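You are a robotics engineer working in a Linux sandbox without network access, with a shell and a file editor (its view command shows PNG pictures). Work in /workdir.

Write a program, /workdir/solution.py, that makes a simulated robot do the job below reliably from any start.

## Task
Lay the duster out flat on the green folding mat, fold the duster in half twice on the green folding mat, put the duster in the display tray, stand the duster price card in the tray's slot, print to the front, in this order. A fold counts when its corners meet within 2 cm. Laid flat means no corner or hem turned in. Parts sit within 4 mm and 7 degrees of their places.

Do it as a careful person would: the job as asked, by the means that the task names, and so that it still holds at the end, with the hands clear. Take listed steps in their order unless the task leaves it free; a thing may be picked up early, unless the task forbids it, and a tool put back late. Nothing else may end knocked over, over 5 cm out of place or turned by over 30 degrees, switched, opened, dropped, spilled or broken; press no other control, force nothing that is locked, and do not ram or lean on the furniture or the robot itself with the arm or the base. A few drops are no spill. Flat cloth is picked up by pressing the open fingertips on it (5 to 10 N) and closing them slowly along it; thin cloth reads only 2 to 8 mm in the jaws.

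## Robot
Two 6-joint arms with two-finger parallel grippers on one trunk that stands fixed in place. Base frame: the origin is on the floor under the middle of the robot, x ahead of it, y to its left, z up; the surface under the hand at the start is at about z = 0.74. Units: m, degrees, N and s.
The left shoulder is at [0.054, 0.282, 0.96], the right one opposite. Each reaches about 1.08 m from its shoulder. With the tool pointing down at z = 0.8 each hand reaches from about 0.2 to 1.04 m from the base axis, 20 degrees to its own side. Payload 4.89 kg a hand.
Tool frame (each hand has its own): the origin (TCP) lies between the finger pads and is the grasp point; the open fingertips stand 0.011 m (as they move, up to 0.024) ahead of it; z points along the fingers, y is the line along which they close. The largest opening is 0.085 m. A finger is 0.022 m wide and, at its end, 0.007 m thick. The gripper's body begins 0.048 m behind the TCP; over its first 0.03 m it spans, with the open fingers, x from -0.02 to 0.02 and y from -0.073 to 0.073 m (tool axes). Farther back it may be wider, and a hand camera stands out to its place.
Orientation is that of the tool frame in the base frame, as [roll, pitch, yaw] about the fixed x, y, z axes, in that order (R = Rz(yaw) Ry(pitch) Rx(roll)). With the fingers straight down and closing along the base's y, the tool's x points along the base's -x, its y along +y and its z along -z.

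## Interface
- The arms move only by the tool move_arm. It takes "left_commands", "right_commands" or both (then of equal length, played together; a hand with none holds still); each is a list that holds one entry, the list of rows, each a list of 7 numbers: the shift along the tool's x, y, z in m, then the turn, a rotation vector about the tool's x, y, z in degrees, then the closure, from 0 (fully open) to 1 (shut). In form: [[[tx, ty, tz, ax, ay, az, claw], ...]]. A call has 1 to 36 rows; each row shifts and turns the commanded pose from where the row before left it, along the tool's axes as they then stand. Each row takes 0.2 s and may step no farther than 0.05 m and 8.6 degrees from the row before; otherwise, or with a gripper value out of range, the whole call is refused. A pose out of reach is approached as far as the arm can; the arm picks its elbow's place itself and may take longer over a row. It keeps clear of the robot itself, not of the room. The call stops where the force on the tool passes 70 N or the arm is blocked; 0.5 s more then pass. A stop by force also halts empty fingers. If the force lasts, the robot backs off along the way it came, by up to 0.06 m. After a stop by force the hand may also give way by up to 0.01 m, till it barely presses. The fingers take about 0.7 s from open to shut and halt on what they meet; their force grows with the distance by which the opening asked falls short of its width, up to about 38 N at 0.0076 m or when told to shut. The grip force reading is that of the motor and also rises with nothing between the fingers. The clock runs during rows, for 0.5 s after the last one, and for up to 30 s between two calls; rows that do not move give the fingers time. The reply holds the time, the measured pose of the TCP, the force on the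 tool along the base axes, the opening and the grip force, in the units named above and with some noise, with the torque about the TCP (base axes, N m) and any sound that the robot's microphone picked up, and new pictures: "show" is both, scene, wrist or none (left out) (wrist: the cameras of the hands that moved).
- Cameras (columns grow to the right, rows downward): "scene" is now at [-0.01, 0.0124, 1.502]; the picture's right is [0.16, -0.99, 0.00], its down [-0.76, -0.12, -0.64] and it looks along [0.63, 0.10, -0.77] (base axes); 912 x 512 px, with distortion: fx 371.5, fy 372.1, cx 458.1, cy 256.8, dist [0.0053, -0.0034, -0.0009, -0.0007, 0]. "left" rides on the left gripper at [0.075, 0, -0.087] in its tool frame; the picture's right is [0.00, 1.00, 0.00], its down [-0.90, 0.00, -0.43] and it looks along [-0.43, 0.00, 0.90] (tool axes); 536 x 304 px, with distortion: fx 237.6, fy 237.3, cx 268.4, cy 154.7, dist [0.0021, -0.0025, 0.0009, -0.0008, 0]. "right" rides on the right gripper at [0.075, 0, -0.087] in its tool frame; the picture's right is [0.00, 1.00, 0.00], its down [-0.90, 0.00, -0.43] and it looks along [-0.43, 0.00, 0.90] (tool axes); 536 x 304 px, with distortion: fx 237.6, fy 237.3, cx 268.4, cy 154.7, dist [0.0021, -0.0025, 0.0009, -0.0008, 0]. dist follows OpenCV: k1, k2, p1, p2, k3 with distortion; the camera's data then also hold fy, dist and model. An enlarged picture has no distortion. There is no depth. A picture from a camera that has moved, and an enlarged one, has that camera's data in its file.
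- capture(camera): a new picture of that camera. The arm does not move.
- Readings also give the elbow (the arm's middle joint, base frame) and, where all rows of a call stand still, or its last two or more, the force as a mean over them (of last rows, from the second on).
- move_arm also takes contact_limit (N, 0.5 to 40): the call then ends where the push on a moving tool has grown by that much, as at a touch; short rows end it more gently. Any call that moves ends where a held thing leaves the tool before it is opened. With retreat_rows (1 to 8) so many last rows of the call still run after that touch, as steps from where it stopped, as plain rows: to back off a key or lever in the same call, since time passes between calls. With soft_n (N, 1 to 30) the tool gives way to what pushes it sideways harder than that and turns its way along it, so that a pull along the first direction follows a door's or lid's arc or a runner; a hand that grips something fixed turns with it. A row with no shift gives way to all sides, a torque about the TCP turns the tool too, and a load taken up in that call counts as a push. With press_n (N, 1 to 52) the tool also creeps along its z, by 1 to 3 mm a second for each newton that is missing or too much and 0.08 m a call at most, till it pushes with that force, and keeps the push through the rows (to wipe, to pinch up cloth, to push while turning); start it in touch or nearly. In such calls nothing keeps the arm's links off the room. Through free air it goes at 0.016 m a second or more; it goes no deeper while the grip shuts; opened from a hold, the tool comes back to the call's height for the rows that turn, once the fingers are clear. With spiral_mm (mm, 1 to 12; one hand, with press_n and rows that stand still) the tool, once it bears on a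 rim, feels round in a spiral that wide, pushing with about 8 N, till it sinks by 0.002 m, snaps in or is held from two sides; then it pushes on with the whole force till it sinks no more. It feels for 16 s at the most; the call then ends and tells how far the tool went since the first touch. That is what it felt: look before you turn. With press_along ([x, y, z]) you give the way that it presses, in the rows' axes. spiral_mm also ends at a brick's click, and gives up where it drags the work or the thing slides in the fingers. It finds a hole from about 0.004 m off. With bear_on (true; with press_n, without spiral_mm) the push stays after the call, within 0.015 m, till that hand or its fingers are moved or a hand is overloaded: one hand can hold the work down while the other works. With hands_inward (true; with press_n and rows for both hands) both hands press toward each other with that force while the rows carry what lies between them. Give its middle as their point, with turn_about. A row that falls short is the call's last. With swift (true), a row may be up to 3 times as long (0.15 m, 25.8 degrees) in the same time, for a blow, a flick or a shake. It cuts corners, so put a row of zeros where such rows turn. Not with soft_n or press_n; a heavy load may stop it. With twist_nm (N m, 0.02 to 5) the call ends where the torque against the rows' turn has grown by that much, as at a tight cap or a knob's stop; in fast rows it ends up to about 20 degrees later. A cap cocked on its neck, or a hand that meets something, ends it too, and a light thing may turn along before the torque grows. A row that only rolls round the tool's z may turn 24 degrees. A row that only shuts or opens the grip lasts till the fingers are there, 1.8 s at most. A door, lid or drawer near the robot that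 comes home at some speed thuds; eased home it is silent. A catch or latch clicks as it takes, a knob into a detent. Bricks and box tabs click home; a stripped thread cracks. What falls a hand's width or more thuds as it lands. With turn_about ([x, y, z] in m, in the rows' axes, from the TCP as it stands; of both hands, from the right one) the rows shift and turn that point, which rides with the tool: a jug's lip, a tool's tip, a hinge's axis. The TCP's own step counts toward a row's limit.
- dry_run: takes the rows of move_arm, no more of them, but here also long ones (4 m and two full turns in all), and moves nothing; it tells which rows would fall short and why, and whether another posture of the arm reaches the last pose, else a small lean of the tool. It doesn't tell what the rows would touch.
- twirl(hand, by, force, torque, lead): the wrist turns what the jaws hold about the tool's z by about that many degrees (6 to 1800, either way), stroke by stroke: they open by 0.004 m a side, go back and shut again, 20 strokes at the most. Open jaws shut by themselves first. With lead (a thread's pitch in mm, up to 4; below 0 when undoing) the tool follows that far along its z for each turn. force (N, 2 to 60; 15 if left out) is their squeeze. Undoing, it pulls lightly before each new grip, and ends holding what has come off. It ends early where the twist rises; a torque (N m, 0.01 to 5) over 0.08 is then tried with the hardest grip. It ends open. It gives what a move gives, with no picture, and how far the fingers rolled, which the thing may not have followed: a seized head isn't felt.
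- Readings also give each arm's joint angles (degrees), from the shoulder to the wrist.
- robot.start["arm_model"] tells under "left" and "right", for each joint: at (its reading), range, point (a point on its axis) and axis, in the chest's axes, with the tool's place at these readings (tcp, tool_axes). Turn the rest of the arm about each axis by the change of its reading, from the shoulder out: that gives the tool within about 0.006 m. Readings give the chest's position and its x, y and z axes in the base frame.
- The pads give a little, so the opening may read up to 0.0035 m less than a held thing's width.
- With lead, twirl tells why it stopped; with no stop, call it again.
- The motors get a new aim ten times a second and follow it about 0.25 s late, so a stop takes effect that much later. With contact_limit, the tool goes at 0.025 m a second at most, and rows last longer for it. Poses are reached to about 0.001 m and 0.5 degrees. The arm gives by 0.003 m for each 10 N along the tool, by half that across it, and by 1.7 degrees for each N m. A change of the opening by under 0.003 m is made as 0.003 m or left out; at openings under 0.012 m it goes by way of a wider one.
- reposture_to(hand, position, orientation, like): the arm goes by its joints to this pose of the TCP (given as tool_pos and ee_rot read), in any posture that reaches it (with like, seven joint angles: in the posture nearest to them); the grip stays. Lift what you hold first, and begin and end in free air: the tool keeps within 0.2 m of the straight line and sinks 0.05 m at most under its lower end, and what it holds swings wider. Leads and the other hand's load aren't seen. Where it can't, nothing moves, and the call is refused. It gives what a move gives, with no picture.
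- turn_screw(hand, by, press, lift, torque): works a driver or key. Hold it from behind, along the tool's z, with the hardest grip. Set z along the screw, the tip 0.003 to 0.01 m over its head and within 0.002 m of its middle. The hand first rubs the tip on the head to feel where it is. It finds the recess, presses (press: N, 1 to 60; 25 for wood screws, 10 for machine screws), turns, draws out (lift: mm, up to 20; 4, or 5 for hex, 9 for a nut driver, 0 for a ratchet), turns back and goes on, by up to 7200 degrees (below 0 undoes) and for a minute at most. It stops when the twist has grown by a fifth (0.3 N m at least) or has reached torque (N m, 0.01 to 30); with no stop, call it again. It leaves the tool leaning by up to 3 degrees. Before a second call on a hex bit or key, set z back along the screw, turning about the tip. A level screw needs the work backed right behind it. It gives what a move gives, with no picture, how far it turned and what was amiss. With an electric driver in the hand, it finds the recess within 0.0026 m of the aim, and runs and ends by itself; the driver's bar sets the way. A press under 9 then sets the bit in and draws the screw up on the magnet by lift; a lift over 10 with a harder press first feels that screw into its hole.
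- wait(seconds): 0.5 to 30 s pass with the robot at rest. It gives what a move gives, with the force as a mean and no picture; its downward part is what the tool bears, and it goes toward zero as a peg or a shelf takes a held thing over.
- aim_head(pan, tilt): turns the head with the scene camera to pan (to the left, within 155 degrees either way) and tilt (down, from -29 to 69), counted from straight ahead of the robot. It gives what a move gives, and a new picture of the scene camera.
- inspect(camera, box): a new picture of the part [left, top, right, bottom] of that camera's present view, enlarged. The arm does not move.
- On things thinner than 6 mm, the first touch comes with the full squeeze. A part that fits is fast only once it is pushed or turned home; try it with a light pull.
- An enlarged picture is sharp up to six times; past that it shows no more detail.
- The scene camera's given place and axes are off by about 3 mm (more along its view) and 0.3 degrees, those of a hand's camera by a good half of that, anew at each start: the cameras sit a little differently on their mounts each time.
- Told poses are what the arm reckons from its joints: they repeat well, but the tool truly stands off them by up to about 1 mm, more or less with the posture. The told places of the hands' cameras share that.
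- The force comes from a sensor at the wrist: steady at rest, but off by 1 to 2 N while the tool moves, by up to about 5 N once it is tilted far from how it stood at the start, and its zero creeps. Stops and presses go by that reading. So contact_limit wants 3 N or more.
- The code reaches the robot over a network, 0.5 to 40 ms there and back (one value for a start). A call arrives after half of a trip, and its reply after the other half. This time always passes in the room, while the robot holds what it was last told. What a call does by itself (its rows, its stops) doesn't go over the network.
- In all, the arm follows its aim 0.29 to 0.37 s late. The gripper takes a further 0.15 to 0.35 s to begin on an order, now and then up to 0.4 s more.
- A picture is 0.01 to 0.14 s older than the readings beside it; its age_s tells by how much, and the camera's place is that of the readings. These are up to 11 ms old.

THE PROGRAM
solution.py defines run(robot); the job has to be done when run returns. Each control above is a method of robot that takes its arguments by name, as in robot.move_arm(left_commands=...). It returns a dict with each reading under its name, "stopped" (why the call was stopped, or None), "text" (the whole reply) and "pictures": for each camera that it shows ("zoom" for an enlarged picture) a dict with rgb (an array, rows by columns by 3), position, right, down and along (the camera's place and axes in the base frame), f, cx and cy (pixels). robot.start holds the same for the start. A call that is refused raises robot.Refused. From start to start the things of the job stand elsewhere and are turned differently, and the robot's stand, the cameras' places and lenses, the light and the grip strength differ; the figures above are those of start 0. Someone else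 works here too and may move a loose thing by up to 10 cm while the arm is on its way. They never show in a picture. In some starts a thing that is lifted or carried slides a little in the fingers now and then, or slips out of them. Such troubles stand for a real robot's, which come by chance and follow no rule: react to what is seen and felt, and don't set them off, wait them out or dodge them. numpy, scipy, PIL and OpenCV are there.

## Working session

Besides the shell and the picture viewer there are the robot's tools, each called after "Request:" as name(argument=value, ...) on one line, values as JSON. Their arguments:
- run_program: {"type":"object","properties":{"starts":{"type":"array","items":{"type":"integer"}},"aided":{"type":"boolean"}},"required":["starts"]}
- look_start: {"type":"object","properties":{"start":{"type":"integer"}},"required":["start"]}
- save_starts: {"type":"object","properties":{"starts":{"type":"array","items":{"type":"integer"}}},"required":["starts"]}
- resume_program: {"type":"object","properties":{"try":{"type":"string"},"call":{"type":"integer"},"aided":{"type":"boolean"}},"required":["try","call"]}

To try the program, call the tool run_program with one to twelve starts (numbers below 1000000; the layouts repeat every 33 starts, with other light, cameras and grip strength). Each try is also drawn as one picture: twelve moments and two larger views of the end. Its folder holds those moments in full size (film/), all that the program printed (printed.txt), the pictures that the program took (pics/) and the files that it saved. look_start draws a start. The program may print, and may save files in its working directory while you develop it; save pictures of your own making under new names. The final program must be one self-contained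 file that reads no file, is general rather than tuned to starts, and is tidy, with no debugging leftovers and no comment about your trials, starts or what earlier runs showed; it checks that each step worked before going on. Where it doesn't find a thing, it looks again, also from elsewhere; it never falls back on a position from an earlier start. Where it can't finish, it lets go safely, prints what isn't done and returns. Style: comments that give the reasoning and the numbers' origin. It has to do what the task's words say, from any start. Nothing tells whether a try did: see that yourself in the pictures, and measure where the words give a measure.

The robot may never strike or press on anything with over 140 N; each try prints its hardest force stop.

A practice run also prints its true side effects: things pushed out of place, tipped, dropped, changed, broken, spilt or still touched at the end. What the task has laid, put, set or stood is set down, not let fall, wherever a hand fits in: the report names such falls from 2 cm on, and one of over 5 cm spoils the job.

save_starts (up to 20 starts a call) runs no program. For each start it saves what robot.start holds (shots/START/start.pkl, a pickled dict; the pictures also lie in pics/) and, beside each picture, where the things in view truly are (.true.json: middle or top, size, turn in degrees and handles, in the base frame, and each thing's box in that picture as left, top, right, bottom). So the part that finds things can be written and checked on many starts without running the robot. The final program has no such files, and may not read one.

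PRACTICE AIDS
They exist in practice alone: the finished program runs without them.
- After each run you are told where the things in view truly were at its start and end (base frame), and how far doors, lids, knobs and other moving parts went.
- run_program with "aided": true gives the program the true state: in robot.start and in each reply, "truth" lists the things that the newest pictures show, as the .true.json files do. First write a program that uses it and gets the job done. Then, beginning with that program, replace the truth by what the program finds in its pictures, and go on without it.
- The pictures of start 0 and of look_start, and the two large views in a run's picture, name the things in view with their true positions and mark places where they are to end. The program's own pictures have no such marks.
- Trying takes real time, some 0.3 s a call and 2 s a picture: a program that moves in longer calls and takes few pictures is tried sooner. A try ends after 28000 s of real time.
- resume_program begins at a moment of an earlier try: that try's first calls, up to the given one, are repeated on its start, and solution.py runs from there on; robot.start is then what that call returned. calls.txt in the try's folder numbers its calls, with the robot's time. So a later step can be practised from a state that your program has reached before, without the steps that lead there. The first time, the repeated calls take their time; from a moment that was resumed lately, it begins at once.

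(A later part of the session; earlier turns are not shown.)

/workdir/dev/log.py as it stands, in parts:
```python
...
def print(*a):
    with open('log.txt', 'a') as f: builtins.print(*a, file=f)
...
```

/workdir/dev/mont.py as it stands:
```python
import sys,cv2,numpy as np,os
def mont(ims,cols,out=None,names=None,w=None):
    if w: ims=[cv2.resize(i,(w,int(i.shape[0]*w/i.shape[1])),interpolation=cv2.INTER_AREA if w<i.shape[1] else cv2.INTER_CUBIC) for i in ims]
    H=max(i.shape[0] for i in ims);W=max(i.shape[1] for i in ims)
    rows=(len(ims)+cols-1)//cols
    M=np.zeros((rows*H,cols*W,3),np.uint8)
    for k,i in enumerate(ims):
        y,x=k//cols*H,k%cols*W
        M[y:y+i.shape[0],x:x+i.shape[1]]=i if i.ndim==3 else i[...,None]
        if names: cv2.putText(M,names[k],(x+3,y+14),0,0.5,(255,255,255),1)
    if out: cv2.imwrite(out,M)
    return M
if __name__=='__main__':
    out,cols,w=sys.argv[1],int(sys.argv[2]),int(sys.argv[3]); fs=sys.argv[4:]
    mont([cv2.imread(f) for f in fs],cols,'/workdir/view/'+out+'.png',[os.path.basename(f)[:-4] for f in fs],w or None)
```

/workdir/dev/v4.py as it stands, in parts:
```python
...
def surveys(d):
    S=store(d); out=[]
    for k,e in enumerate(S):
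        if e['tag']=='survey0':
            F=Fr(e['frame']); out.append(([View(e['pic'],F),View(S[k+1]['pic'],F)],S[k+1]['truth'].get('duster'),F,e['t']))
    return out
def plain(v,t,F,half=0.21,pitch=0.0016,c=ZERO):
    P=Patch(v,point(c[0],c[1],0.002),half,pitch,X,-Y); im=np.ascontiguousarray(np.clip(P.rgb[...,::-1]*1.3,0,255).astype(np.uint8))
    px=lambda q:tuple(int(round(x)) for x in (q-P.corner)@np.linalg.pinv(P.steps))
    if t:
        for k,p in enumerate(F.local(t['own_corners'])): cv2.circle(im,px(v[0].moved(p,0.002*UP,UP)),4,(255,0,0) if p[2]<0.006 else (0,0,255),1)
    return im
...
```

Request:
run_program(starts=[0,2,3,5,7,10,11,17,26,27,30,32], aided=true)

```text
start 0: the program ran to its end; ended at 289 s after 126 calls; force stops 0; side effects: du card is still touched; picture: runs/044_start0/film.png
truly, at the start (base frame, m): duster middle [0.859, 0.192, 0.759], its own corners [[0.842, 0.275, 0.743], [0.771, 0.186, 0.743], [0.803, 0.039, 0.743], [0.993, 0.248, 0.743]], 41% lying open; green folding mat top [0.776, 0.206, 0.742], turned -135.0 degrees; tray top [0.497, 0.005, 0.744], turned -135.0 degrees; duster price card middle [0.64, -0.088, 0.782], turned -139.0 degrees; card stand middle [0.641, -0.089, 0.752], turned -139.0 degrees; display tray middle [0.502, 0.001, 0.765], turned -135.0 degrees
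truly, at the end (base frame, m): duster middle [0.487, 0.012, 0.748], its own corners [[0.591, 0.009, 0.748], [0.594, 0.006, 0.75], [0.594, 0.012, 0.75], [0.586, 0.013, 0.745]], 27% lying open; green folding mat top [0.776, 0.206, 0.742], turned -135.0 degrees; tray top [0.497, 0.005, 0.744], turned -135.0 degrees; duster price card middle [0.59, -0.087, 0.868], turned -135.0 degrees; card stand middle [0.641, -0.089, 0.752], turned -139.0 degrees; display tray middle [0.502, 0.001, 0.765], turned -135.0 degrees

start 2: the program ran to its end; ended at 319 s after 158 calls; force stops 0; side effects: du card is still touched; picture: runs/044_start2/film.png
truly, at the start (base frame, m): duster middle [0.822, 0.109, 0.759], its own corners [[0.817, 0.201, 0.743], [0.739, 0.115, 0.743], [0.775, -0.041, 0.743], [0.933, 0.146, 0.743]], 40% lying open; green folding mat top [0.741, 0.171, 0.742], turned -135.0 degrees; tray top [0.462, -0.03, 0.744], turned -135.0 degrees; duster price card middle [0.655, -0.168, 0.782], turned -154.0 degrees; card stand middle [0.656, -0.169, 0.752], turned -154.0 degrees; display tray middle [0.466, -0.035, 0.765], turned -135.0 degrees; travel bottle middle [0.858, 0.457, 0.793], turned -163.0 degrees; price ticket middle [0.946, 0.412, 0.808], turned -135.0 degrees; travel bottle middle [0.9, 0.521, 0.793], turned -150.0 degrees
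truly, at the end (base frame, m): duster middle [0.448, -0.027, 0.748], its own corners [[0.559, -0.023, 0.747], [0.544, -0.044, 0.757], [0.543, -0.037, 0.757], [0.555, -0.024, 0.745]], 28% lying open; tray top [0.462, -0.03, 0.744], turned -135.0 degrees; duster price card middle [0.556, -0.123, 0.868], turned -135.0 degrees; display tray middle [0.466, -0.035, 0.765], turned -135.0 degrees; card stand middle [0.657, -0.172, 0.752], turned -153.0 degrees

start 3: the program ran to its end; ended at 329 s after 158 calls; force stops 0; side effects: du card is still touched; picture: runs/044_start3/film.png
truly, at the start (base frame, m): duster middle [0.828, 0.201, 0.758], its own corners [[0.81, 0.28, 0.743], [0.762, 0.182, 0.743], [0.777, 0.057, 0.743], [0.955, 0.217, 0.743]], 39% lying open; green folding mat top [0.741, 0.242, 0.742], turned -135.0 degrees; tray top [0.462, 0.04, 0.744], turned -135.0 degrees; duster price card middle [0.711, -0.144, 0.782], turned -156.0 degrees; card stand middle [0.711, -0.145, 0.752], turned -156.0 degrees; travel bottle middle [0.858, 0.528, 0.793], turned -163.0 degrees; travel bottle middle [0.9, 0.592, 0.793], turned -150.0 degrees; price ticket middle [0.946, 0.483, 0.808], turned -135.0 degrees; display tray middle [0.466, 0.036, 0.765], turned -135.0 degrees; travel bottle middle [0.964, 0.634, 0.793], turned -95.0 degrees; price ticket middle [1.007, 0.543, 0.808], turned -135.0 degrees
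truly, at the end (base frame, m): duster middle [0.445, 0.046, 0.751], its own corners [[0.555, 0.052, 0.747], [0.548, 0.042, 0.753], [0.535, 0.037, 0.754], [0.537, 0.05, 0.745]], 26% lying open; tray top [0.461, 0.04, 0.744], turned -135.0 degrees; duster price card middle [0.554, -0.05, 0.869], turned -135.0 degrees; display tray middle [0.466, 0.036, 0.765], turned -135.0 degrees; card stand middle [0.712, -0.146, 0.752], turned -158.0 degrees

start 5: the program ran to its end; ended at 394 s after 170 calls; force stops 0; side effects: none; picture: runs/044_start5/film.png
truly, at the start (base frame, m): duster middle [0.819, 0.295, 0.759], its own corners [[0.809, 0.38, 0.743], [0.731, 0.296, 0.743], [0.758, 0.161, 0.743], [0.937, 0.325, 0.743]], 41% lying open; green folding mat top [0.741, 0.313, 0.742], turned -135.0 degrees; tray top [0.462, 0.111, 0.744], turned -135.0 degrees; duster price card middle [0.662, -0.053, 0.782], turned -164.0 degrees; card stand middle [0.662, -0.054, 0.752], turned -164.0 degrees; display tray middle [0.466, 0.107, 0.765], turned -135.0 degrees; travel bottle middle [0.858, 0.599, 0.793], turned -163.0 degrees; price ticket middle [0.946, 0.553, 0.808], turned -135.0 degrees; travel bottle middle [0.9, 0.663, 0.793], turned -150.0 degrees
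truly, at the end (base frame, m): duster middle [0.656, 0.268, 0.749], its own corners [[0.752, 0.26, 0.749], [0.748, 0.263, 0.743], [0.765, 0.28, 0.747], [0.766, 0.27, 0.749]], 26% lying open; green folding mat top [0.741, 0.313, 0.742], turned -135.0 degrees; tray top [0.458, 0.108, 0.744], turned -134.0 degrees; duster price card middle [0.54, 0.026, 0.808], turned -134.0 degrees; display tray middle [0.462, 0.103, 0.765], turned -134.0 degrees; card stand middle [0.662, -0.054, 0.752], turned -164.0 degrees

start 7: the program ran to its end; ended at 326 s after 154 calls; force stops 0; side effects: none; picture: runs/044_start7/film.png
truly, at the start (base frame, m): duster middle [0.889, 0.183, 0.762], its own corners [[0.894, 0.261, 0.743], [0.796, 0.173, 0.747], [0.814, 0.096, 0.743], [1.024, 0.197, 0.743]], 36% lying open; green folding mat top [0.776, 0.206, 0.742], turned -135.0 degrees; tray top [0.497, 0.005, 0.744], turned -135.0 degrees; duster price card middle [0.801, -0.122, 0.782], turned -144.0 degrees; display tray middle [0.502, 0.001, 0.765], turned -135.0 degrees; card stand middle [0.801, -0.122, 0.752], turned -144.0 degrees; travel bottle middle [0.893, 0.493, 0.793], turned -163.0 degrees
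truly, at the end (base frame, m): duster middle [0.476, 0.017, 0.754], its own corners [[0.558, -0.031, 0.745], [0.582, 0.012, 0.745], [0.587, 0.015, 0.746], [0.567, 0.036, 0.749]], 26% lying open; green folding mat top [0.776, 0.206, 0.742], turned -135.0 degrees; tray top [0.496, 0.007, 0.744], turned -135.0 degrees; duster price card middle [0.801, -0.122, 0.782], turned -144.0 degrees; display tray middle [0.5, 0.002, 0.765], turned -135.0 degrees

start 10: the program ran to its end; ended at 319 s after 154 calls; force stops 0; side effects: du card is still touched; picture: runs/044_start10/film.png
truly, at the start (base frame, m): duster middle [0.812, 0.047, 0.76], its own corners [[0.79, 0.128, 0.743], [0.717, 0.027, 0.768], [0.735, -0.073, 0.743], [0.92, 0.047, 0.741]], 40% lying open; green folding mat top [0.741, 0.171, 0.742], turned -135.0 degrees; tray top [0.462, -0.03, 0.744], turned -135.0 degrees; duster price card middle [0.578, -0.171, 0.782], turned -136.0 degrees; travel bottle middle [0.858, 0.457, 0.793], turned -163.0 degrees; card stand middle [0.579, -0.171, 0.752], turned -136.0 degrees; price ticket middle [0.946, 0.412, 0.808], turned -135.0 degrees; travel bottle middle [0.9, 0.521, 0.793], turned -150.0 degrees; price ticket middle [1.007, 0.473, 0.808], turned -135.0 degrees; travel bottle middle [0.964, 0.564, 0.793], turned -95.0 degrees; display tray middle [0.466, -0.035, 0.765], turned -135.0 degrees
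truly, at the end (base frame, m): duster middle [0.653, 0.115, 0.748], its own corners [[0.594, 0.262, 0.743], [0.793, 0.087, 0.748], [0.809, 0.082, 0.743], [0.614, 0.268, 0.748]], 45% lying open; green folding mat top [0.741, 0.171, 0.742], turned -135.0 degrees; tray top [0.462, -0.03, 0.744], turned -135.0 degrees; duster price card middle [0.556, -0.124, 0.867], turned -135.0 degrees; card stand middle [0.578, -0.171, 0.752], turned -136.0 degrees; display tray middle [0.466, -0.035, 0.765], turned -135.0 degrees

start 11: the program ran to its end; ended at 308 s after 128 calls; force stops 0; side effects: du card is still touched; picture: runs/044_start11/film.png
truly, at the start (base frame, m): duster middle [0.807, 0.164, 0.76], its own corners [[0.794, 0.245, 0.743], [0.729, 0.166, 0.778], [0.714, 0.036, 0.749], [0.913, 0.167, 0.743]], 32% lying open; green folding mat top [0.741, 0.171, 0.742], turned -135.0 degrees; tray top [0.462, -0.03, 0.744], turned -135.0 degrees; duster price card middle [0.619, -0.175, 0.782], turned -123.0 degrees; card stand middle [0.62, -0.176, 0.752], turned -123.0 degrees; display tray middle [0.466, -0.035, 0.765], turned -135.0 degrees; travel bottle middle [0.858, 0.457, 0.793], turned -163.0 degrees
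truly, at the end (base frame, m): duster middle [0.649, 0.112, 0.747], its own corners [[0.611, 0.259, 0.745], [0.616, 0.264, 0.743], [0.804, 0.066, 0.743], [0.794, 0.071, 0.745]], 45% lying open; green folding mat top [0.741, 0.171, 0.742], turned -135.0 degrees; tray top [0.462, -0.03, 0.744], turned -135.0 degrees; duster price card middle [0.553, -0.123, 0.868], turned -135.0 degrees; card stand middle [0.62, -0.176, 0.752], turned -123.0 degrees; display tray middle [0.466, -0.035, 0.765], turned -135.0 degrees

start 17: the program ran to its end; ended at 311 s after 139 calls; force stops 0; side effects: none; picture: runs/044_start17/film.png
truly, at the start (base frame, m): duster middle [0.803, 0.225, 0.759], its own corners [[0.787, 0.333, 0.743], [0.704, 0.221, 0.754], [0.734, 0.103, 0.743], [0.91, 0.236, 0.743]], 40% lying open; green folding mat top [0.741, 0.242, 0.742], turned -135.0 degrees; tray top [0.462, 0.04, 0.744], turned -135.0 degrees; duster price card middle [0.702, -0.145, 0.782], turned -170.0 degrees; display tray middle [0.466, 0.036, 0.765], turned -135.0 degrees; card stand middle [0.702, -0.146, 0.752], turned -170.0 degrees; travel bottle middle [0.858, 0.528, 0.793], turned -163.0 degrees; price ticket middle [0.946, 0.483, 0.808], turned -135.0 degrees; travel bottle middle [0.9, 0.592, 0.793], turned -150.0 degrees; price ticket middle [1.007, 0.543, 0.808], turned -135.0 degrees; travel bottle middle [0.964, 0.634, 0.793], turned -95.0 degrees
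truly, at the end (base frame, m): duster middle [0.778, 0.18, 0.75], its own corners [[0.973, 0.276, 0.76], [0.685, 0.173, 0.744], [0.657, 0.067, 0.743], [0.695, 0.326, 0.748]], 56% lying open; green folding mat top [0.741, 0.242, 0.742], turned -135.0 degrees; tray top [0.462, 0.04, 0.744], turned -135.0 degrees; duster price card middle [0.702, -0.145, 0.782], turned -170.0 degrees; display tray middle [0.466, 0.036, 0.765], turned -135.0 degrees; card stand middle [0.702, -0.146, 0.752], turned -170.0 degrees

start 26: the program ran to its end; ended at 245 s after 123 calls; force stops 0; side effects: none; picture: runs/044_start26/film.png
truly, at the start (base frame, m): duster middle [0.755, 0.239, 0.761], its own corners [[0.753, 0.333, 0.743], [0.669, 0.209, 0.743], [0.69, 0.142, 0.743], [0.894, 0.255, 0.743]], 37% lying open; green folding mat top [0.741, 0.313, 0.742], turned -135.0 degrees; tray top [0.462, 0.111, 0.744], turned -135.0 degrees; duster price card middle [0.616, -0.026, 0.782], turned -139.0 degrees; card stand middle [0.616, -0.026, 0.752], turned -139.0 degrees; display tray middle [0.466, 0.107, 0.765], turned -135.0 degrees; travel bottle middle [0.858, 0.599, 0.793], turned -163.0 degrees; travel bottle middle [0.9, 0.663, 0.793], turned -150.0 degrees; price ticket middle [0.946, 0.553, 0.808], turned -135.0 degrees
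truly, at the end (base frame, m): duster middle [0.453, 0.121, 0.749], its own corners [[0.558, 0.122, 0.747], [0.56, 0.118, 0.755], [0.558, 0.122, 0.755], [0.551, 0.118, 0.745]], 27% lying open; green folding mat top [0.741, 0.313, 0.742], turned -135.0 degrees; tray top [0.462, 0.111, 0.744], turned -135.0 degrees; duster price card middle [0.543, 0.029, 0.808], turned -135.0 degrees; card stand middle [0.616, -0.026, 0.752], turned -139.0 degrees; display tray middle [0.466, 0.107, 0.765], turned -135.0 degrees

start 27: the program ran to its end; ended at 378 s after 163 calls; force stops 0; side effects: none; picture: runs/044_start27/film.png
truly, at the start (base frame, m): duster middle [0.75, 0.107, 0.76], its own corners [[0.756, 0.193, 0.743], [0.657, 0.126, 0.743], [0.668, 0.005, 0.743], [0.885, 0.084, 0.743]], 40% lying open; green folding mat top [0.741, 0.171, 0.742], turned -135.0 degrees; tray top [0.462, -0.03, 0.744], turned -135.0 degrees; duster price card middle [0.633, -0.136, 0.782], turned -101.0 degrees; card stand middle [0.634, -0.136, 0.752], turned -101.0 degrees; travel bottle middle [0.858, 0.457, 0.793], turned -163.0 degrees; display tray middle [0.466, -0.035, 0.765], turned -135.0 degrees; price ticket middle [0.946, 0.412, 0.808], turned -135.0 degrees; travel bottle middle [0.9, 0.521, 0.793], turned -150.0 degrees
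truly, at the end (base frame, m): duster middle [0.441, -0.019, 0.748], its own corners [[0.541, -0.017, 0.745], [0.55, -0.023, 0.745], [0.549, -0.025, 0.75], [0.531, -0.015, 0.754]], 27% lying open; green folding mat top [0.741, 0.171, 0.742], turned -135.0 degrees; tray top [0.456, -0.029, 0.744], turned -135.0 degrees; duster price card middle [0.537, -0.111, 0.808], turned -134.0 degrees; display tray middle [0.46, -0.033, 0.765], turned -135.0 degrees; card stand middle [0.634, -0.136, 0.752], turned -101.0 degrees

start 30: the program ran to its end; ended at 346 s after 162 calls; force stops 0; side effects: none; picture: runs/044_start30/film.png
truly, at the start (base frame, m): duster middle [0.783, 0.081, 0.76], its own corners [[0.767, 0.168, 0.743], [0.692, 0.089, 0.743], [0.765, -0.044, 0.743], [0.815, 0.116, 0.774]], 36% lying open; green folding mat top [0.776, 0.136, 0.742], turned -135.0 degrees; tray top [0.497, -0.066, 0.744], turned -135.0 degrees; duster price card middle [0.641, -0.152, 0.782], turned -136.0 degrees; card stand middle [0.642, -0.153, 0.752], turned -136.0 degrees; display tray middle [0.502, -0.07, 0.765], turned -135.0 degrees
truly, at the end (base frame, m): duster middle [0.821, 0.12, 0.749], its own corners [[0.983, 0.14, 0.746], [0.693, 0.204, 0.743], [0.766, -0.073, 0.77], [0.973, 0.141, 0.76]], 51% lying open; green folding mat top [0.776, 0.136, 0.742], turned -135.0 degrees; tray top [0.497, -0.066, 0.744], turned -135.0 degrees; duster price card middle [0.641, -0.152, 0.782], turned -136.0 degrees; display tray middle [0.502, -0.07, 0.765], turned -135.0 degrees; card stand middle [0.642, -0.153, 0.752], turned -136.0 degrees

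start 32: the program ran to its end; ended at 255 s after 119 calls; force stops 0; side effects: du card is still touched; picture: runs/044_start32/film.png
truly, at the start (base frame, m): duster middle [0.787, 0.13, 0.758], its own corners [[0.769, 0.211, 0.743], [0.7, 0.126, 0.743], [0.737, -0.011, 0.77], [0.886, 0.164, 0.743]], 37% lying open; green folding mat top [0.741, 0.171, 0.742], turned -135.0 degrees; tray top [0.462, -0.03, 0.744], turned -135.0 degrees; duster price card middle [0.65, -0.166, 0.782], turned -146.0 degrees; card stand middle [0.651, -0.167, 0.752], turned -146.0 degrees; display tray middle [0.466, -0.035, 0.765], turned -135.0 degrees; travel bottle middle [0.858, 0.457, 0.793], turned -163.0 degrees; price ticket middle [0.946, 0.412, 0.808], turned -135.0 degrees; travel bottle middle [0.9, 0.521, 0.793], turned -150.0 degrees; price ticket middle [1.007, 0.473, 0.808], turned -135.0 degrees
truly, at the end (base frame, m): duster middle [0.44, -0.016, 0.751], its own corners [[0.551, -0.013, 0.748], [0.545, -0.006, 0.749], [0.537, -0.008, 0.75], [0.532, -0.026, 0.745]], 26% lying open; green folding mat top [0.741, 0.171, 0.742], turned -135.0 degrees; tray top [0.461, -0.03, 0.744], turned -135.0 degrees; duster price card middle [0.554, -0.121, 0.869], turned -135.0 degrees; card stand middle [0.651, -0.167, 0.752], turned -146.0 degrees; display tray middle [0.466, -0.034, 0.765], turned -135.0 degrees
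```

```bash
cd /workdir; cat > dev/sm.py <<'E'
import sys,re,glob
# compact story of each try
for d in sorted(glob.glob('/workdir/runs/%03d_start*'%int(sys.argv[1])),key=lambda d:int(d.split('start')[-1])):
    s=d.split('start')[-1]
    if len(sys.argv)>2 and s not in sys.argv[2].split(','): continue
    out=[];k=-1
    for l in open(d+'/log.txt'):
        l=l.rstrip()
        if l.startswith(('SURVEY','TRAY')):
            k+=l.startswith('S'); m=re.search(r'folds (\S+) area (\S+)',l); t=re.search(r'true (\[.*?\])',l); tr=''
            if t:
                v=[int(x) for x in t.group(1)[1:-1].split()]
                if min(v)<70: tr=str(sorted(v)[:2] if max(v)>200 else v).replace(' ','')
            out.append((f'{k}:' if l[0]=='S' else 'TRAY:')+(f"{m.group(1)[0]}/{m.group(2)}" if m else 'none')+tr)
        elif l.startswith(('UP','OFF','PULL','STEP','FETCH','variant')): out.append(l.replace(' ',''))
        elif 'Setback:' in l and 'raise' not in l: out.append('!'+l.split('Setback:')[1][:42].strip()+'!')
        elif re.match(r'\w*Error',l): out.append('!!'+l[:80])
        elif l.startswith((' tap',' spiral')): out.append(l[1:].split(']')[0].replace('  ',' ')+']')
        elif l.startswith('END'): out.append(l)
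    print(s+':',' '.join(out)); print()
E
python3 dev/sm.py 44
```

```text
0: 0:N/0.38 UP 1:N/0.92 OFF0 2:N/0.78 PULL 3:0/1.0 STEP0 4:1/0.5[4,5] STEP1 5:1/0.5[3,10] 6:1/0.5[5,11] 7:2/0.25[4,2,13,8] STEP2 TRAY:2/0.26[5,6,9,7] !card stand or tray is not where it was se! END t 289.4 real 980

2: 0:N/0.37 UP 1:N/0.85 OFF0 2:N/0.77 PULL 3:0/0.99 STEP0 4:1/0.5[4,5] STEP1 5:1/0.5[6,9] 6:1/0.5[7,10] 7:1/0.5[6,10] 8:1/0.5[6,10] !the upper layer would not slide back! 9:1/0.5[6,10] STEP1 10:1/0.5[6,10] 11:2/0.26[11,13,12,21] STEP2 TRAY:N/0.26[28,7,21,5] !card stand or tray is not where it was se! END t 319.3 real 1025

3: 0:N/0.37 UP 1:N/0.85 OFF0 2:N/0.8 PULL 3:0/1.0 STEP0 4:1/0.5[2,2] STEP1 5:1/0.5[7,8] 6:1/0.5[8,9] 7:1/0.5[9,9] 8:1/0.5[10,10] !the upper layer would not slide back! 9:1/0.5[10,10] STEP1 10:1/0.5[10,10] 11:2/0.26[13,26,10,36] STEP2 TRAY:2/0.24[14,14,16,18] !card stand or tray is not where it was se! END t 328.8 real 1181

5: 0:N/0.39 UP 1:N/0.78 OFF0 2:N/0.7 PULL 3:N/0.96 OFF1 4:N/0.79 PULL 5:N/0.95 OFF1 6:N/0.71 PULL 7:0/0.99 STEP0 8:1/0.5[3,4] STEP1 9:1/0.5[2,5] 10:1/0.5[4,6] 11:N/0.25[8,24,10,17] tap [ 0.084 -0.079 0.4 ] spiral [ 4.671 -1.176 -17.4 ] END t 393.9 real 1326

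7: 0:N/0.33 UP 1:N/0.83 OFF0 2:N/0.72 PULL 3:N/0.94 OFF1 4:N/0.79 PULL 5:0/0.98 STEP0 6:1/0.49[12,49] STEP1 7:1/0.47[15,44] 8:1/0.47[21,39] 9:2/0.24[32,17,23,49] STEP2 TRAY:N/0.23[49,6,29,68] !the card stand is not in view! END t 326.0 real 1150

10: 0:N/0.37 UP 1:N/0.83 OFF0 !the duster slipped from the fingers! 2:N/0.27 UP 3:N/0.33[32,137] UP 4:N/0.8 OFF0 5:N/0.76 PULL 6:0/0.99 STEP0 7:1/0.5[5,10] STEP1 8:1/0.5[4,12] !only the upper layer was caught! 9:N/0.44[17,21] !card stand or tray is not where it was se! END t 318.8 real 1127

11: 0:N/0.32 UP 1:N/0.82 OFF0 2:N/0.71 PULL 3:N/0.94 OFF1 4:N/0.8 PULL 5:0/0.99 STEP0 6:1/0.5[4,6] STEP1 7:1/0.5[3,10] 8:1/0.5[3,10] !only the upper layer was caught! 9:N/0.43[7,11] !card stand or tray is not where it was se! END t 307.6 real 995

17: 0:N/0.39 UP 1:N/0.9 OFF0 !the duster slipped from the fingers! 2:N/0.28[195,52,100,177] UP 3:N/0.57 UP !the duster no longer lies where it was se! 4:N/0.57 UP !the duster no longer lies where it was se! 5:N/0.57 UP !the duster no longer lies where it was se! 6:N/0.57 UP !the duster no longer lies where it was se! 7:N/0.57 UP !the duster no longer lies where it was se! 8:N/0.57 UP !the duster no longer lies where it was se! 9:N/0.56 UP !the duster no longer lies where it was se! 10:N/0.57 UP !the duster no longer lies where it was se! 11:N/0.57 UP !the duster no longer lies where it was se! 12:N/0.57 UP !the duster no longer lies where it was se! 13:N/0.57 UP !the duster no longer lies where it was se! !the duster is not folded in the tray! END t 310.7 real 764

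26: 0:N/0.35 UP 1:N/0.84 OFF0 2:N/0.8 PULL 3:0/0.99 STEP0 4:1/0.5[4,7] STEP1 5:1/0.5[5,13] 6:2/0.25[11,7,11,10] STEP2 TRAY:2/0.25[9,4,13,8] tap [ 0.027 -0.554 -20.85 ] END t 245.2 real 855

27: 0:N/0.38 UP 1:N/0.83 OFF0 2:N/0.74 PULL 3:N/0.98 OFF1 4:N/0.79 PULL 5:0/1.0 STEP0 6:1/0.51[4,4] STEP1 7:1/0.5[2,7] 8:1/0.5[3,9] 9:2/0.25[13,9,10,11] STEP2 TRAY:2/0.26[11,5,21,14] tap [-0.279 -0.273 0.5 ] spiral [ 4.247 -3.809 -17.4 ] END t 378.0 real 1290

30: 0:N/0.35 UP 1:N/0.75 OFF0 2:N/0.77 PULL 3:0/0.99 STEP0 4:N/0.49[16,16] UP 5:N/0.49[17,288] UP !a hand did not get down to the duster! 6:N/0.49[17,288] UP !a hand did not get down to the duster! 7:N/0.49[17,288] UP !a hand did not get down to the duster! 8:N/0.49[17,288] UP !a hand did not get down to the duster! 9:N/0.49[17,288] UP !a hand did not get down to the duster! 10:N/0.49[17,288] UP !a hand did not get down to the duster! 11:N/0.49[17,288] UP !a hand did not get down to the duster! 12:N/0.49[17,288] UP !a hand did not get down to the duster! 13:N/0.49[17,288] UP !a hand did not get down to the duster! !the duster is not folded in the tray! END t 345.8 real 973

32: 0:N/0.38 UP 1:N/0.82 OFF0 2:N/0.78 PULL 3:0/1.0 STEP0 4:1/0.51[8,12] STEP1 5:1/0.51[15,16] 6:2/0.26[23,23,10,41] STEP2 TRAY:2/0.24[9,8,19,23] !card stand or tray is not where it was se! END t 255.4 real 967
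```

```bash
cd /workdir; for s in 0 2 3 11 32; do echo "== $s"; sed -n '/^STEP 0/,/^TRAY/p' runs/044_start$s/log.txt | grep -E '^(SURVEY|TRAY|  bare| squeeze| stance|  MOVE|  MISS)' | sed -e 's/call [0-9]* t [0-9.]* //' -e 's/array//g' -e 's/| open/|/' | cut -c1-210; done; cd dev; python3 - <<'E'
from v4 import *
ims=[];nm=[]
for s,ks in((0,(4,5,6,7)),(3,(4,5,8,11)),(32,(4,5,6)),(7,(6,9)),(11,(7,8,9)),(30,(4,)),(10,(8,9))):
    Q=surveys(f'/workdir/runs/044_start{s}')
    for k in ks:
        v,t,F,tt=Q[k]; ims.append(plain(v,t,F,half=(0.115,0.19),pitch=0.001,c=(0.1,-0.02))); nm.append(f'{s}/{k}')
mont(ims,7,'/workdir/view/v.png',nm)
E
```

```text
== 0
 stance ('left', 180, ([0., 0.])) ('right', 180, ([0., 0.]))
 squeeze [0.0025, 0.0025]
SURVEY 22 folds 1 area 0.5 at [104 -20] -1.0 sides [157 316 155 315] bows [2 2 2 1] | 0.53 top 6 true [316   4 318   5]
  bare -0.003 0
SURVEY 26 folds 1 area 0.5 at [105 -19] 0.0 sides [154 317 155 313] bows [4 2 2 3] | 0.53 top 17 true [316  10 304   3]
  bare 0.012 0
SURVEY 30 folds 1 area 0.5 at [106 -18] 0.0 sides [154 315 155 314] bows [4 2 2 4] | 0.53 top 18 true [316  11 302   5]
  bare 0.015 0
 stance ('left', 180, ([30., -0.])) ('right', 180, ([-10.,   0.]))
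 squeeze [0.0067, 0.0031]
SURVEY 35 folds 2 area 0.25 at [101 -30] -1.0 sides [158 152 155 155] bows [3 3 2 2] | 0.27 top 22 true [ 4  2 13  8] [ 3 -8  1] [1 0 3] [-2  3  5] [-1  4  6]
 stance ('left', 179, ([14., 15.])) ('right', 179, ([-14.,  15.]))
 squeeze [0.0064, 0.0039]
TRAY 40 folds 2 area 0.26 at [345 -71] 0.0 sides [156 157 155 155] bows [4 3 4 2] | 0.27 top 20 true [5 6 9 7] [ 2 -6  3] [1 1 6] [1 5 8] [-3  1  8]
== 2
 stance ('left', 183, ([0., 0.])) ('right', -177, ([0., 0.]))
 squeeze [0.0024, 0.0024]
SURVEY 22 folds 1 area 0.5 at [105 -21] 0.0 sides [155 316 155 319] bows [2 2 2 3] | 0.53 top 8 true [314   4 316   5]
  bare -0.002 0
SURVEY 26 folds 1 area 0.5 at [106 -19] 1.0 sides [157 316 153 315] bows [3 2 2 4] | 0.52 top 12 true [314   9 306   6]
  bare 0.011 0
SURVEY 30 folds 1 area 0.5 at [106 -19] 1.0 sides [156 317 155 315] bows [3 2 2 3] | 0.52 top 13 true [314  10 303   7]
  bare 0.012 0
SURVEY 34 folds 1 area 0.5 at [106 -19] 1.0 sides [157 315 155 315] bows [3 1 3 3] | 0.52 top 13 true [314  10 303   6]
  bare 0.012 0
SURVEY 38 folds 1 area 0.5 at [105 -20] 1.0 sides [156 317 155 315] bows [3 1 2 3] | 0.52 top 13 true [314  10 303   6]
SURVEY 41 folds 1 area 0.5 at [105 -19] 1.0 sides [157 316 155 315] bows [3 1 3 3] | 0.52 top 13 true [314  10 303   6]
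  bare 0.012 0
SURVEY 45 folds 1 area 0.5 at [105 -20] 1.0 sides [157 317 154 313] bows [3 2 2 3] | 0.52 top 13 true [314  10 303   6]
  bare 0.013 0
 stance ('left', 181, ([30.,  1.])) ('right', -179, ([-10.,  -0.]))
 squeeze [0.0077, 0.002]
SURVEY 50 folds 2 area 0.26 at [107 -25] 1.0 sides [156 153 158 159] bows [10  5  1  6] | 0.27 top 29 true [11 13 12 21] [-11   1   1] [10 -5  1] [-5  5 10] [ 6 -1 11]
 stance ('left', 182, ([14., 15.])) ('right', -178, ([-14.,  15.]))
 squeeze [0.0064, 0.0033]
TRAY 55 folds None area 0.26 at [345 -65] -7.0 sides [151 156 156 151] bows [ 6 19  5  3] | 0.28 top 21 true [28  7 21  5] [-9 -2  3] [-13   0   5] [13  4 15] [ 9 -2 15]
== 3
 stance ('left', 183, ([0., 0.])) ('right', -177, ([0., 0.]))
 squeeze [0.0027, 0.0027]
SURVEY 22 folds 1 area 0.5 at [106 -19] -1.0 sides [155 315 155 319] bows [3 1 2 3] | 0.53 top 10 true [317   2 318   2]
  bare -0.002 0
SURVEY 26 folds 1 area 0.5 at [106 -18] 0.0 sides [157 317 155 317] bows [3 2 2 2] | 0.52 top 13 true [317   8 308   7]
  bare 0.01 0
SURVEY 30 folds 1 area 0.5 at [106 -19] 0.0 sides [156 316 157 317] bows [2 2 2 2] | 0.52 top 13 true [317   9 308   8]
  bare 0.01 0
SURVEY 34 folds 1 area 0.5 at [105 -18] 1.0 sides [157 316 156 315] bows [3 2 2 2] | 0.52 top 14 true [317   9 308   9]
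  bare 0.01 0
SURVEY 38 folds 1 area 0.5 at [106 -18] 1.0 sides [157 316 157 317] bows [3 2 2 2] | 0.52 top 14 true [317  10 307  10]
SURVEY 41 folds 1 area 0.5 at [106 -19] 1.0 sides [156 317 157 317] bows [2 2 2 2] | 0.52 top 14 true [317  10 307  10]
  bare 0.011 0
SURVEY 45 folds 1 area 0.5 at [106 -18] 1.0 sides [157 317 157 317] bows [3 2 2 2] | 0.52 top 14 true [317  10 306  10]
  bare 0.015 0
 stance ('left', 181, ([30.,  1.])) ('right', -179, ([-10.,  -0.]))
 squeeze [0.0043, 0.0023]
SURVEY 50 folds 2 area 0.26 at [ 99 -25] -1.0 sides [155 151 159 156] bows [12 10  2  8] | 0.28 top 34 true [13 26 10 36] [-18  -3   1] [18 -2  1] [13  2  9] [-13   3  11]
 stance ('left', 183, ([13., 16.])) ('right', -177, ([-15.,  14.]))
 squeeze [0.0062, 0.0043]
TRAY 55 folds 2 area 0.24 at [345 -71] -7.0 sides [151 153 146 150] bows [5 3 4 2] | 0.26 top 40 true [14 14 16 18] [ 1 -8  3] [-13   3   5] [-1  5 11] [12  0 12]
== 11
 stance ('left', 178, ([0., 0.])) ('right', 178, ([0., 0.]))
 squeeze [0.0024, 0.0024]
SURVEY 30 folds 1 area 0.5 at [108 -19] 0.0 sides [154 317 156 316] bows [4 2 1 4] | 0.53 top 7 true [  4 316   6 314]
  bare 0.001 0
SURVEY 34 folds 1 area 0.5 at [107 -19] 0.0 sides [156 315 155 313] bows [5 2 2 2] | 0.52 top 14 true [  3 315  10 308]
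  bare 0.011 0
SURVEY 38 folds 1 area 0.5 at [107 -19] 0.0 sides [156 315 155 313] bows [5 2 2 2] | 0.53 top 16 true [  3 315  10 307]
  bare 0.014 0
 stance ('left', 180, ([30., -0.])) ('right', 180, ([-10.,   0.]))
 squeeze [0.0028, 0.002]
SURVEY 43 folds None area 0.43 at [105 -18] -1.0 sides [157 274 155 271] bows [ 5  8  4 15] | 0.45 top 37 true [  7 273  11 262]
== 32
 stance ('left', 180, ([0., 0.])) ('right', 180, ([0., 0.]))
 squeeze [0.0023, 0.0023]
SURVEY 22 folds 1 area 0.51 at [106 -20] 0.0 sides [156 317 157 317] bows [4 2 3 4] | 0.53 top 12 true [317   8 310  12]
  bare -0.003 0
SURVEY 26 folds 1 area 0.51 at [106 -20] 0.0 sides [157 317 157 316] bows [5 2 2 2] | 0.53 top 18 true [317  16 295  15]
  bare 0.015 0
 stance ('left', 180, ([30., -0.])) ('right', 180, ([-10.,   0.]))
 squeeze [0.004, 0.0032]
SURVEY 31 folds 2 area 0.26 at [ 97 -27] 1.0 sides [162 153 159 149] bows [11  6  5 15] | 0.27 top 29 true [23 23 10 41] [18 -3  1] [-9  8  4] [-22 -11   5] [14  5  5]
 stance ('left', 180, ([14., 15.])) ('right', -180, ([-14.,  15.]))
 squeeze [0.0156, 0.0032]
TRAY 36 folds 2 area 0.24 at [345 -80] 1.0 sides [142 141 158 156] bows [7 5 8 7] | 0.26 top 28 true [ 9  8 19 23] [16  2  3] [-7  7  6] [-8 -2  7] [-1 -7  8]
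```

View /workdir/view/v.png

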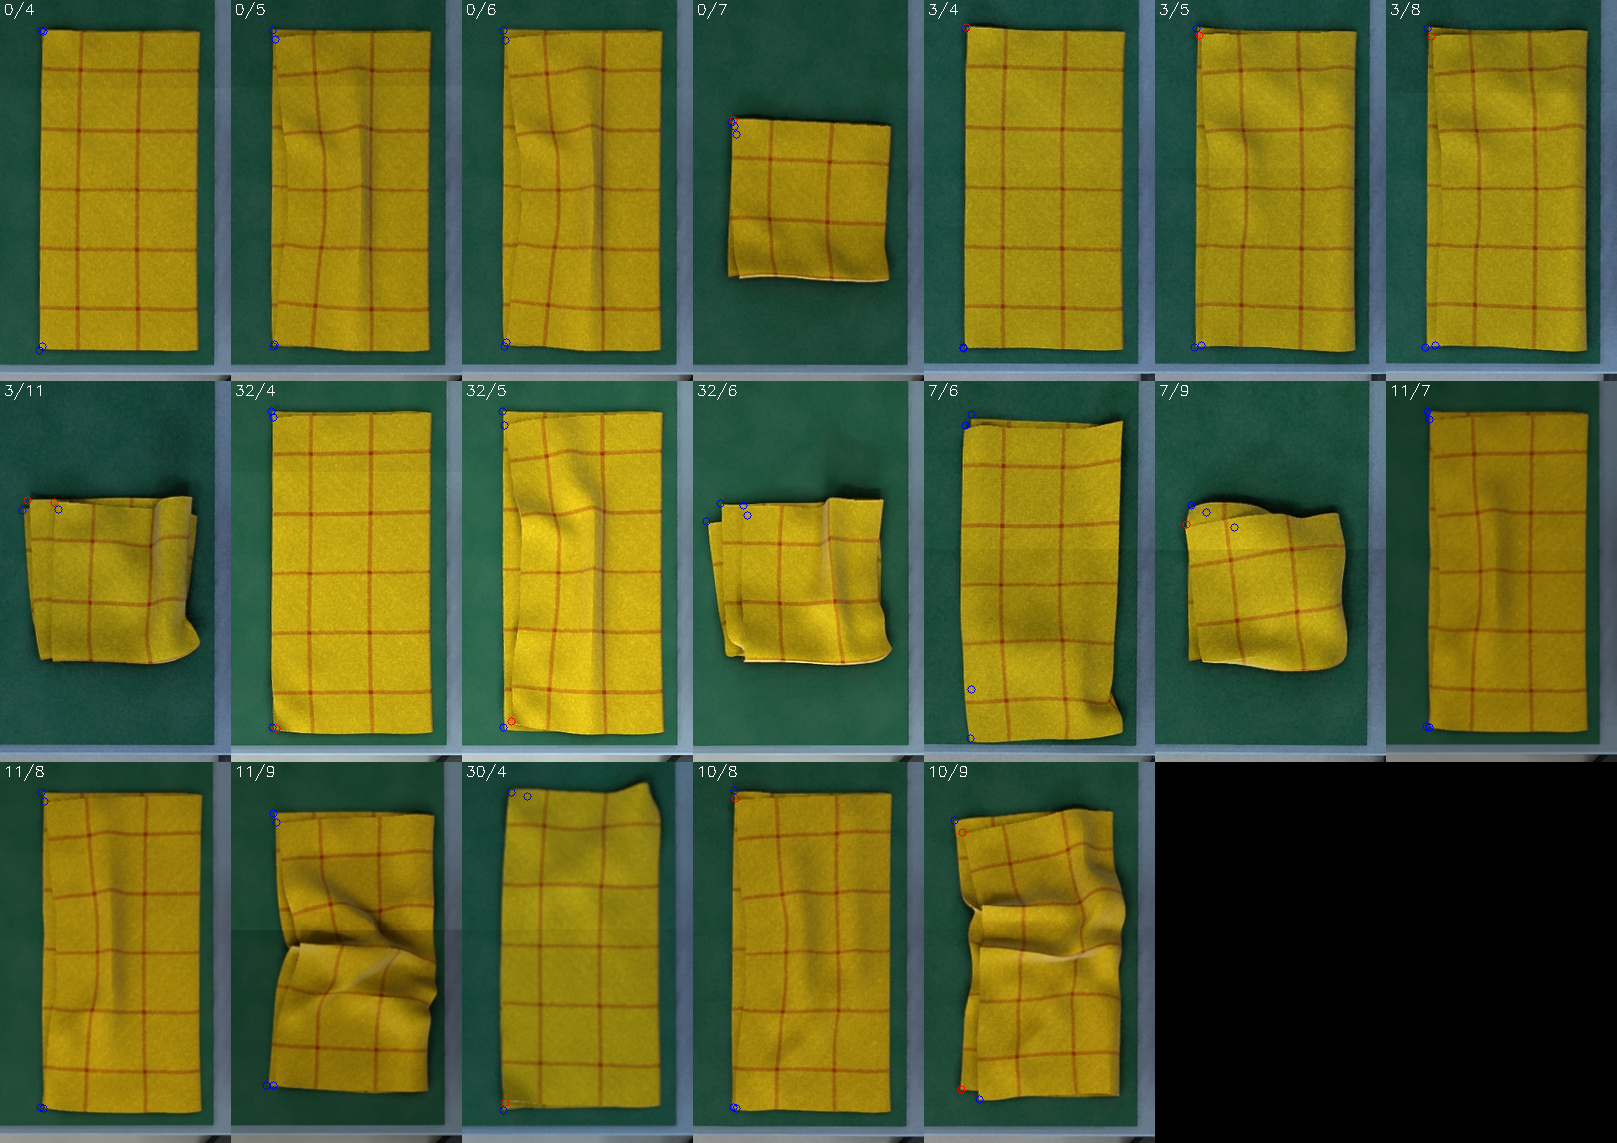

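```bash
cd /workdir; for d in runs/024_start*; do grep -E '^([0-9]+ \(|pinch2|STOP|stag|fold1)' $d/log.txt | head -3 | cut -c1-125 | paste -sd' '; done; echo; for d in runs/023_start*; do grep -v -E '^(take| taut|\. |ears)' $d/log.txt | cut -c1-110 | tail -n +4| head -9 | paste -sd'|' | cut -c1-600; done | head -4; python3 dev/mont.py v 4 400 runs/025_start132/pics/06[02]*.png runs/025_start132/pics/070*.png $(ls runs/025_start330/pics/*zoom.png | tail -4) 
```

```text
3 ('B', 12, 0, -13, 0.05, 7) re 0 fold1 open 0.53 top 0.009 [  30 -177    1] [ 32 138   2] [ 30 136   9] [  28 -181    3] [  5 315   7 318] pinch2 [0.0023, 0.0] [np.float64(0.0019), np.float64(0.004)] [0.0023, 0.0]
4 ('B', 6, 20, 2, 0.05, 7) re 1 fold1 open 0.53 top 0.008 [  28 -177    1] [ 31 139   4] [ 30 139   8] [  28 -179    3] [  3 315   4 318] pinch2 [0.004, 0.004] [np.float64(0.0051), np.float64(0.0041)] [0.0029, 0.004]
5 ('B', 0, 20, 0, 0.05, 7) re 2 fold1 open 0.53 top 0.009 [  31 -174    1] [ 30 139   4] [ 29 139   9] [  30 -177    3] [  4 313   5 316] pinch2 [0.0063, 0.0063] [np.float64(0.0051), np.float64(0.0028)] [0.0024, 0.0028]
6 ('B', 12, 30, 6, 0.05, 7) re 0 fold1 open 0.53 top 0.008 [  30 -177    1] [ 30 138   2] [ 30 139   8] [  28 -180    3] [  4 315   6 318] pinch2 [0.0025, 0.0064] [np.float64(0.008), np.float64(0.0033)] [0.0025, 0.0031]
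7 ('B', 16, 20, 8, 0.05, 10) re 1 fold1 open 0.53 top 0.014 [  30 -177    1] [ 30 138   4] [ 30 136  14] [  28 -178    3] [  3 315  10 315] pinch2 [0.004, 0.0] [np.float64(0.0057), np.float64(0.0021)] [0.0029, 0.0]
8 ('F', 0, 8, 30, 0.045, 7) re 2 fold1 open 0.53 top 0.009 [  30 -177    1] [ 32 139   5] [ 30 137   9] [  28 -180    3] [  4 316   5 317] pinch2 [0.0016, 0.0052] [np.float64(0.0022), np.float64(0.0067)] [0.0016, 0.0023]
0 ('B', 12, 20, 5, 0.05, 7) re 0 fold1 open 0.52 top 0.02 [  33 -179    1] [ 45 132   2] [ 42 139  12] [  31 -174    2] [  5 311  13 314] pinch2 [0.0024, 0.0] [np.float64(0.0057), np.float64(0.0019)] [0.0024, 0.0]
9 ('F', 6, 14, 30, 0.045, 7) re 0 fold1 open 0.53 top 0.009 [  32 -176    1] [ 30 136   5] [ 31 139   9] [  32 -179    3] [  3 313   5 318] pinch2 [0.0017, 0.0048] [np.float64(0.0029), np.float64(0.0061)] [0.0017, 0.0027]
10 ('F', 12, 8, 35, 0.035, 7) re 1 fold1 open 0.53 top 0.009 [  32 -177    1] [ 30 138   2] [ 30 139   9] [  30 -179    3] [  3 315   7 318] pinch2 [0.0025, 0.0] [np.float64(0.0093), np.float64(0.0056)] [0.0025, 0.0]
11 ('B', 12, -12, -14, 0.05, 7) re 2 fold1 open 0.52 top 0.01 [  31 -175    1] [ 31 139   4] [ 31 139  10] [  31 -175    3] [  2 314   6 314] pinch2 [0.0024, 0.0069] [np.float64(0.0046), np.float64(0.0058)] [0.0024, 0.0028]
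1 ('B', 12, 20, 5, 0.035, 10) re 1 fold1 open 0.53 top 0.014 [  35 -180    1] [ 33 138   5] [ 30 135   9] [  30 -180    2] [  5 318   6 315] pinch2 [0.0024, 0.0] [np.float64(0.0051), np.float64(0.0023)] [0.0024, 0.0]
2 ('B', 12, 10, 3, 0.05, 7) re 2 fold1 open 0.53 top 0.008 [  30 -179    1] [ 30 136   4] [ 29 136   8] [  28 -180    3] [  3 315   4 316] pinch2 [0.0028, 0.0044] [np.float64(0.0037), np.float64(0.0037)] [0.0023, 0.0039]

GAPS [ 1  1 -2] [ 1  1 -5] spread 0.316|apex 0.158|shifted open 0.51 top 0.019 [  40 -186    1] [ 61 124   4] [44 89  9] [  37 -223  -12] [ 40 311  40 313]|GAPS [ 4 37 13] [17 35 -5] spread 0.349|MOVE  0.076|MOVE  0.082|face left 0.0 [  54. -261.   66.] 0.432 [-2.   0.2  3.6]|MOVE  0.157|MOVE  0.159
GAPS [51  1  0] [42  0 -6] spread 0.321|nudged open 0.52 top 0.007 [  73 -180    1] [ 62 136   4] [ 59 135   7] [  74 -183    3] [  4 317   4 319]|GAPS [-1  3 -2] [ 3  1 -3] spread 0.32|apex 0.158|shifted open 0.47 top 0.023 [  70 -185    1] [ 80 125   4] [ 57 101   5] [  56 -199    2] [ 20 310  33 300]|GAPS [14 14 -1] [23 24 -1] spread 0.325|MOVE  0.048|MOVE  0.056|face left 0.0 [  77. -257.   37.] 0.286 [-3.5 -2.3 -4.2]
GAPS [-1  1 -2] [-2  1 -9] spread 0.315|nudged open 0.53 top 0.01 [  41 -178    1] [ 40 136   4] [ 39 136  10] [  41 -177    2] [  2 314   6 313]|GAPS [ 0 -1 -1] [ 1 -1 -6] spread 0.315|apex 0.158|shifted open 0.5 top 0.018 [  38 -184    1] [ 59 127   4] [44 96 12] [  42 -211   -2] [ 28 312  36 308]|GAPS [-4 28  3] [16 31 -8] spread 0.339|face left 0.0 [  53. -216.   -0.] 0.3 [1.7 1.  1.5]|MOVE  0.152|MOVE  0.154
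GAPS [-1  1 -1] [ 0  0 -7] spread 0.315|apex 0.158|shifted open 0.5 top 0.018 [  39 -187    1] [ 62 120   3] [43 86 11] [  43 -221   -9] [ 36 308  39 308]|GAPS [-4 34 10] [18 34 -8] spread 0.342|MOVE  0.03|face left 0.0017 [  54. -216.    0.] 0.299 [-2.8  0.3  0.7]|MOVE  0.151|MOVE  0.154|face right 0.0 [ 218. -259.  137.] 0.643 [ 0.9  0.4 -3.5]
```

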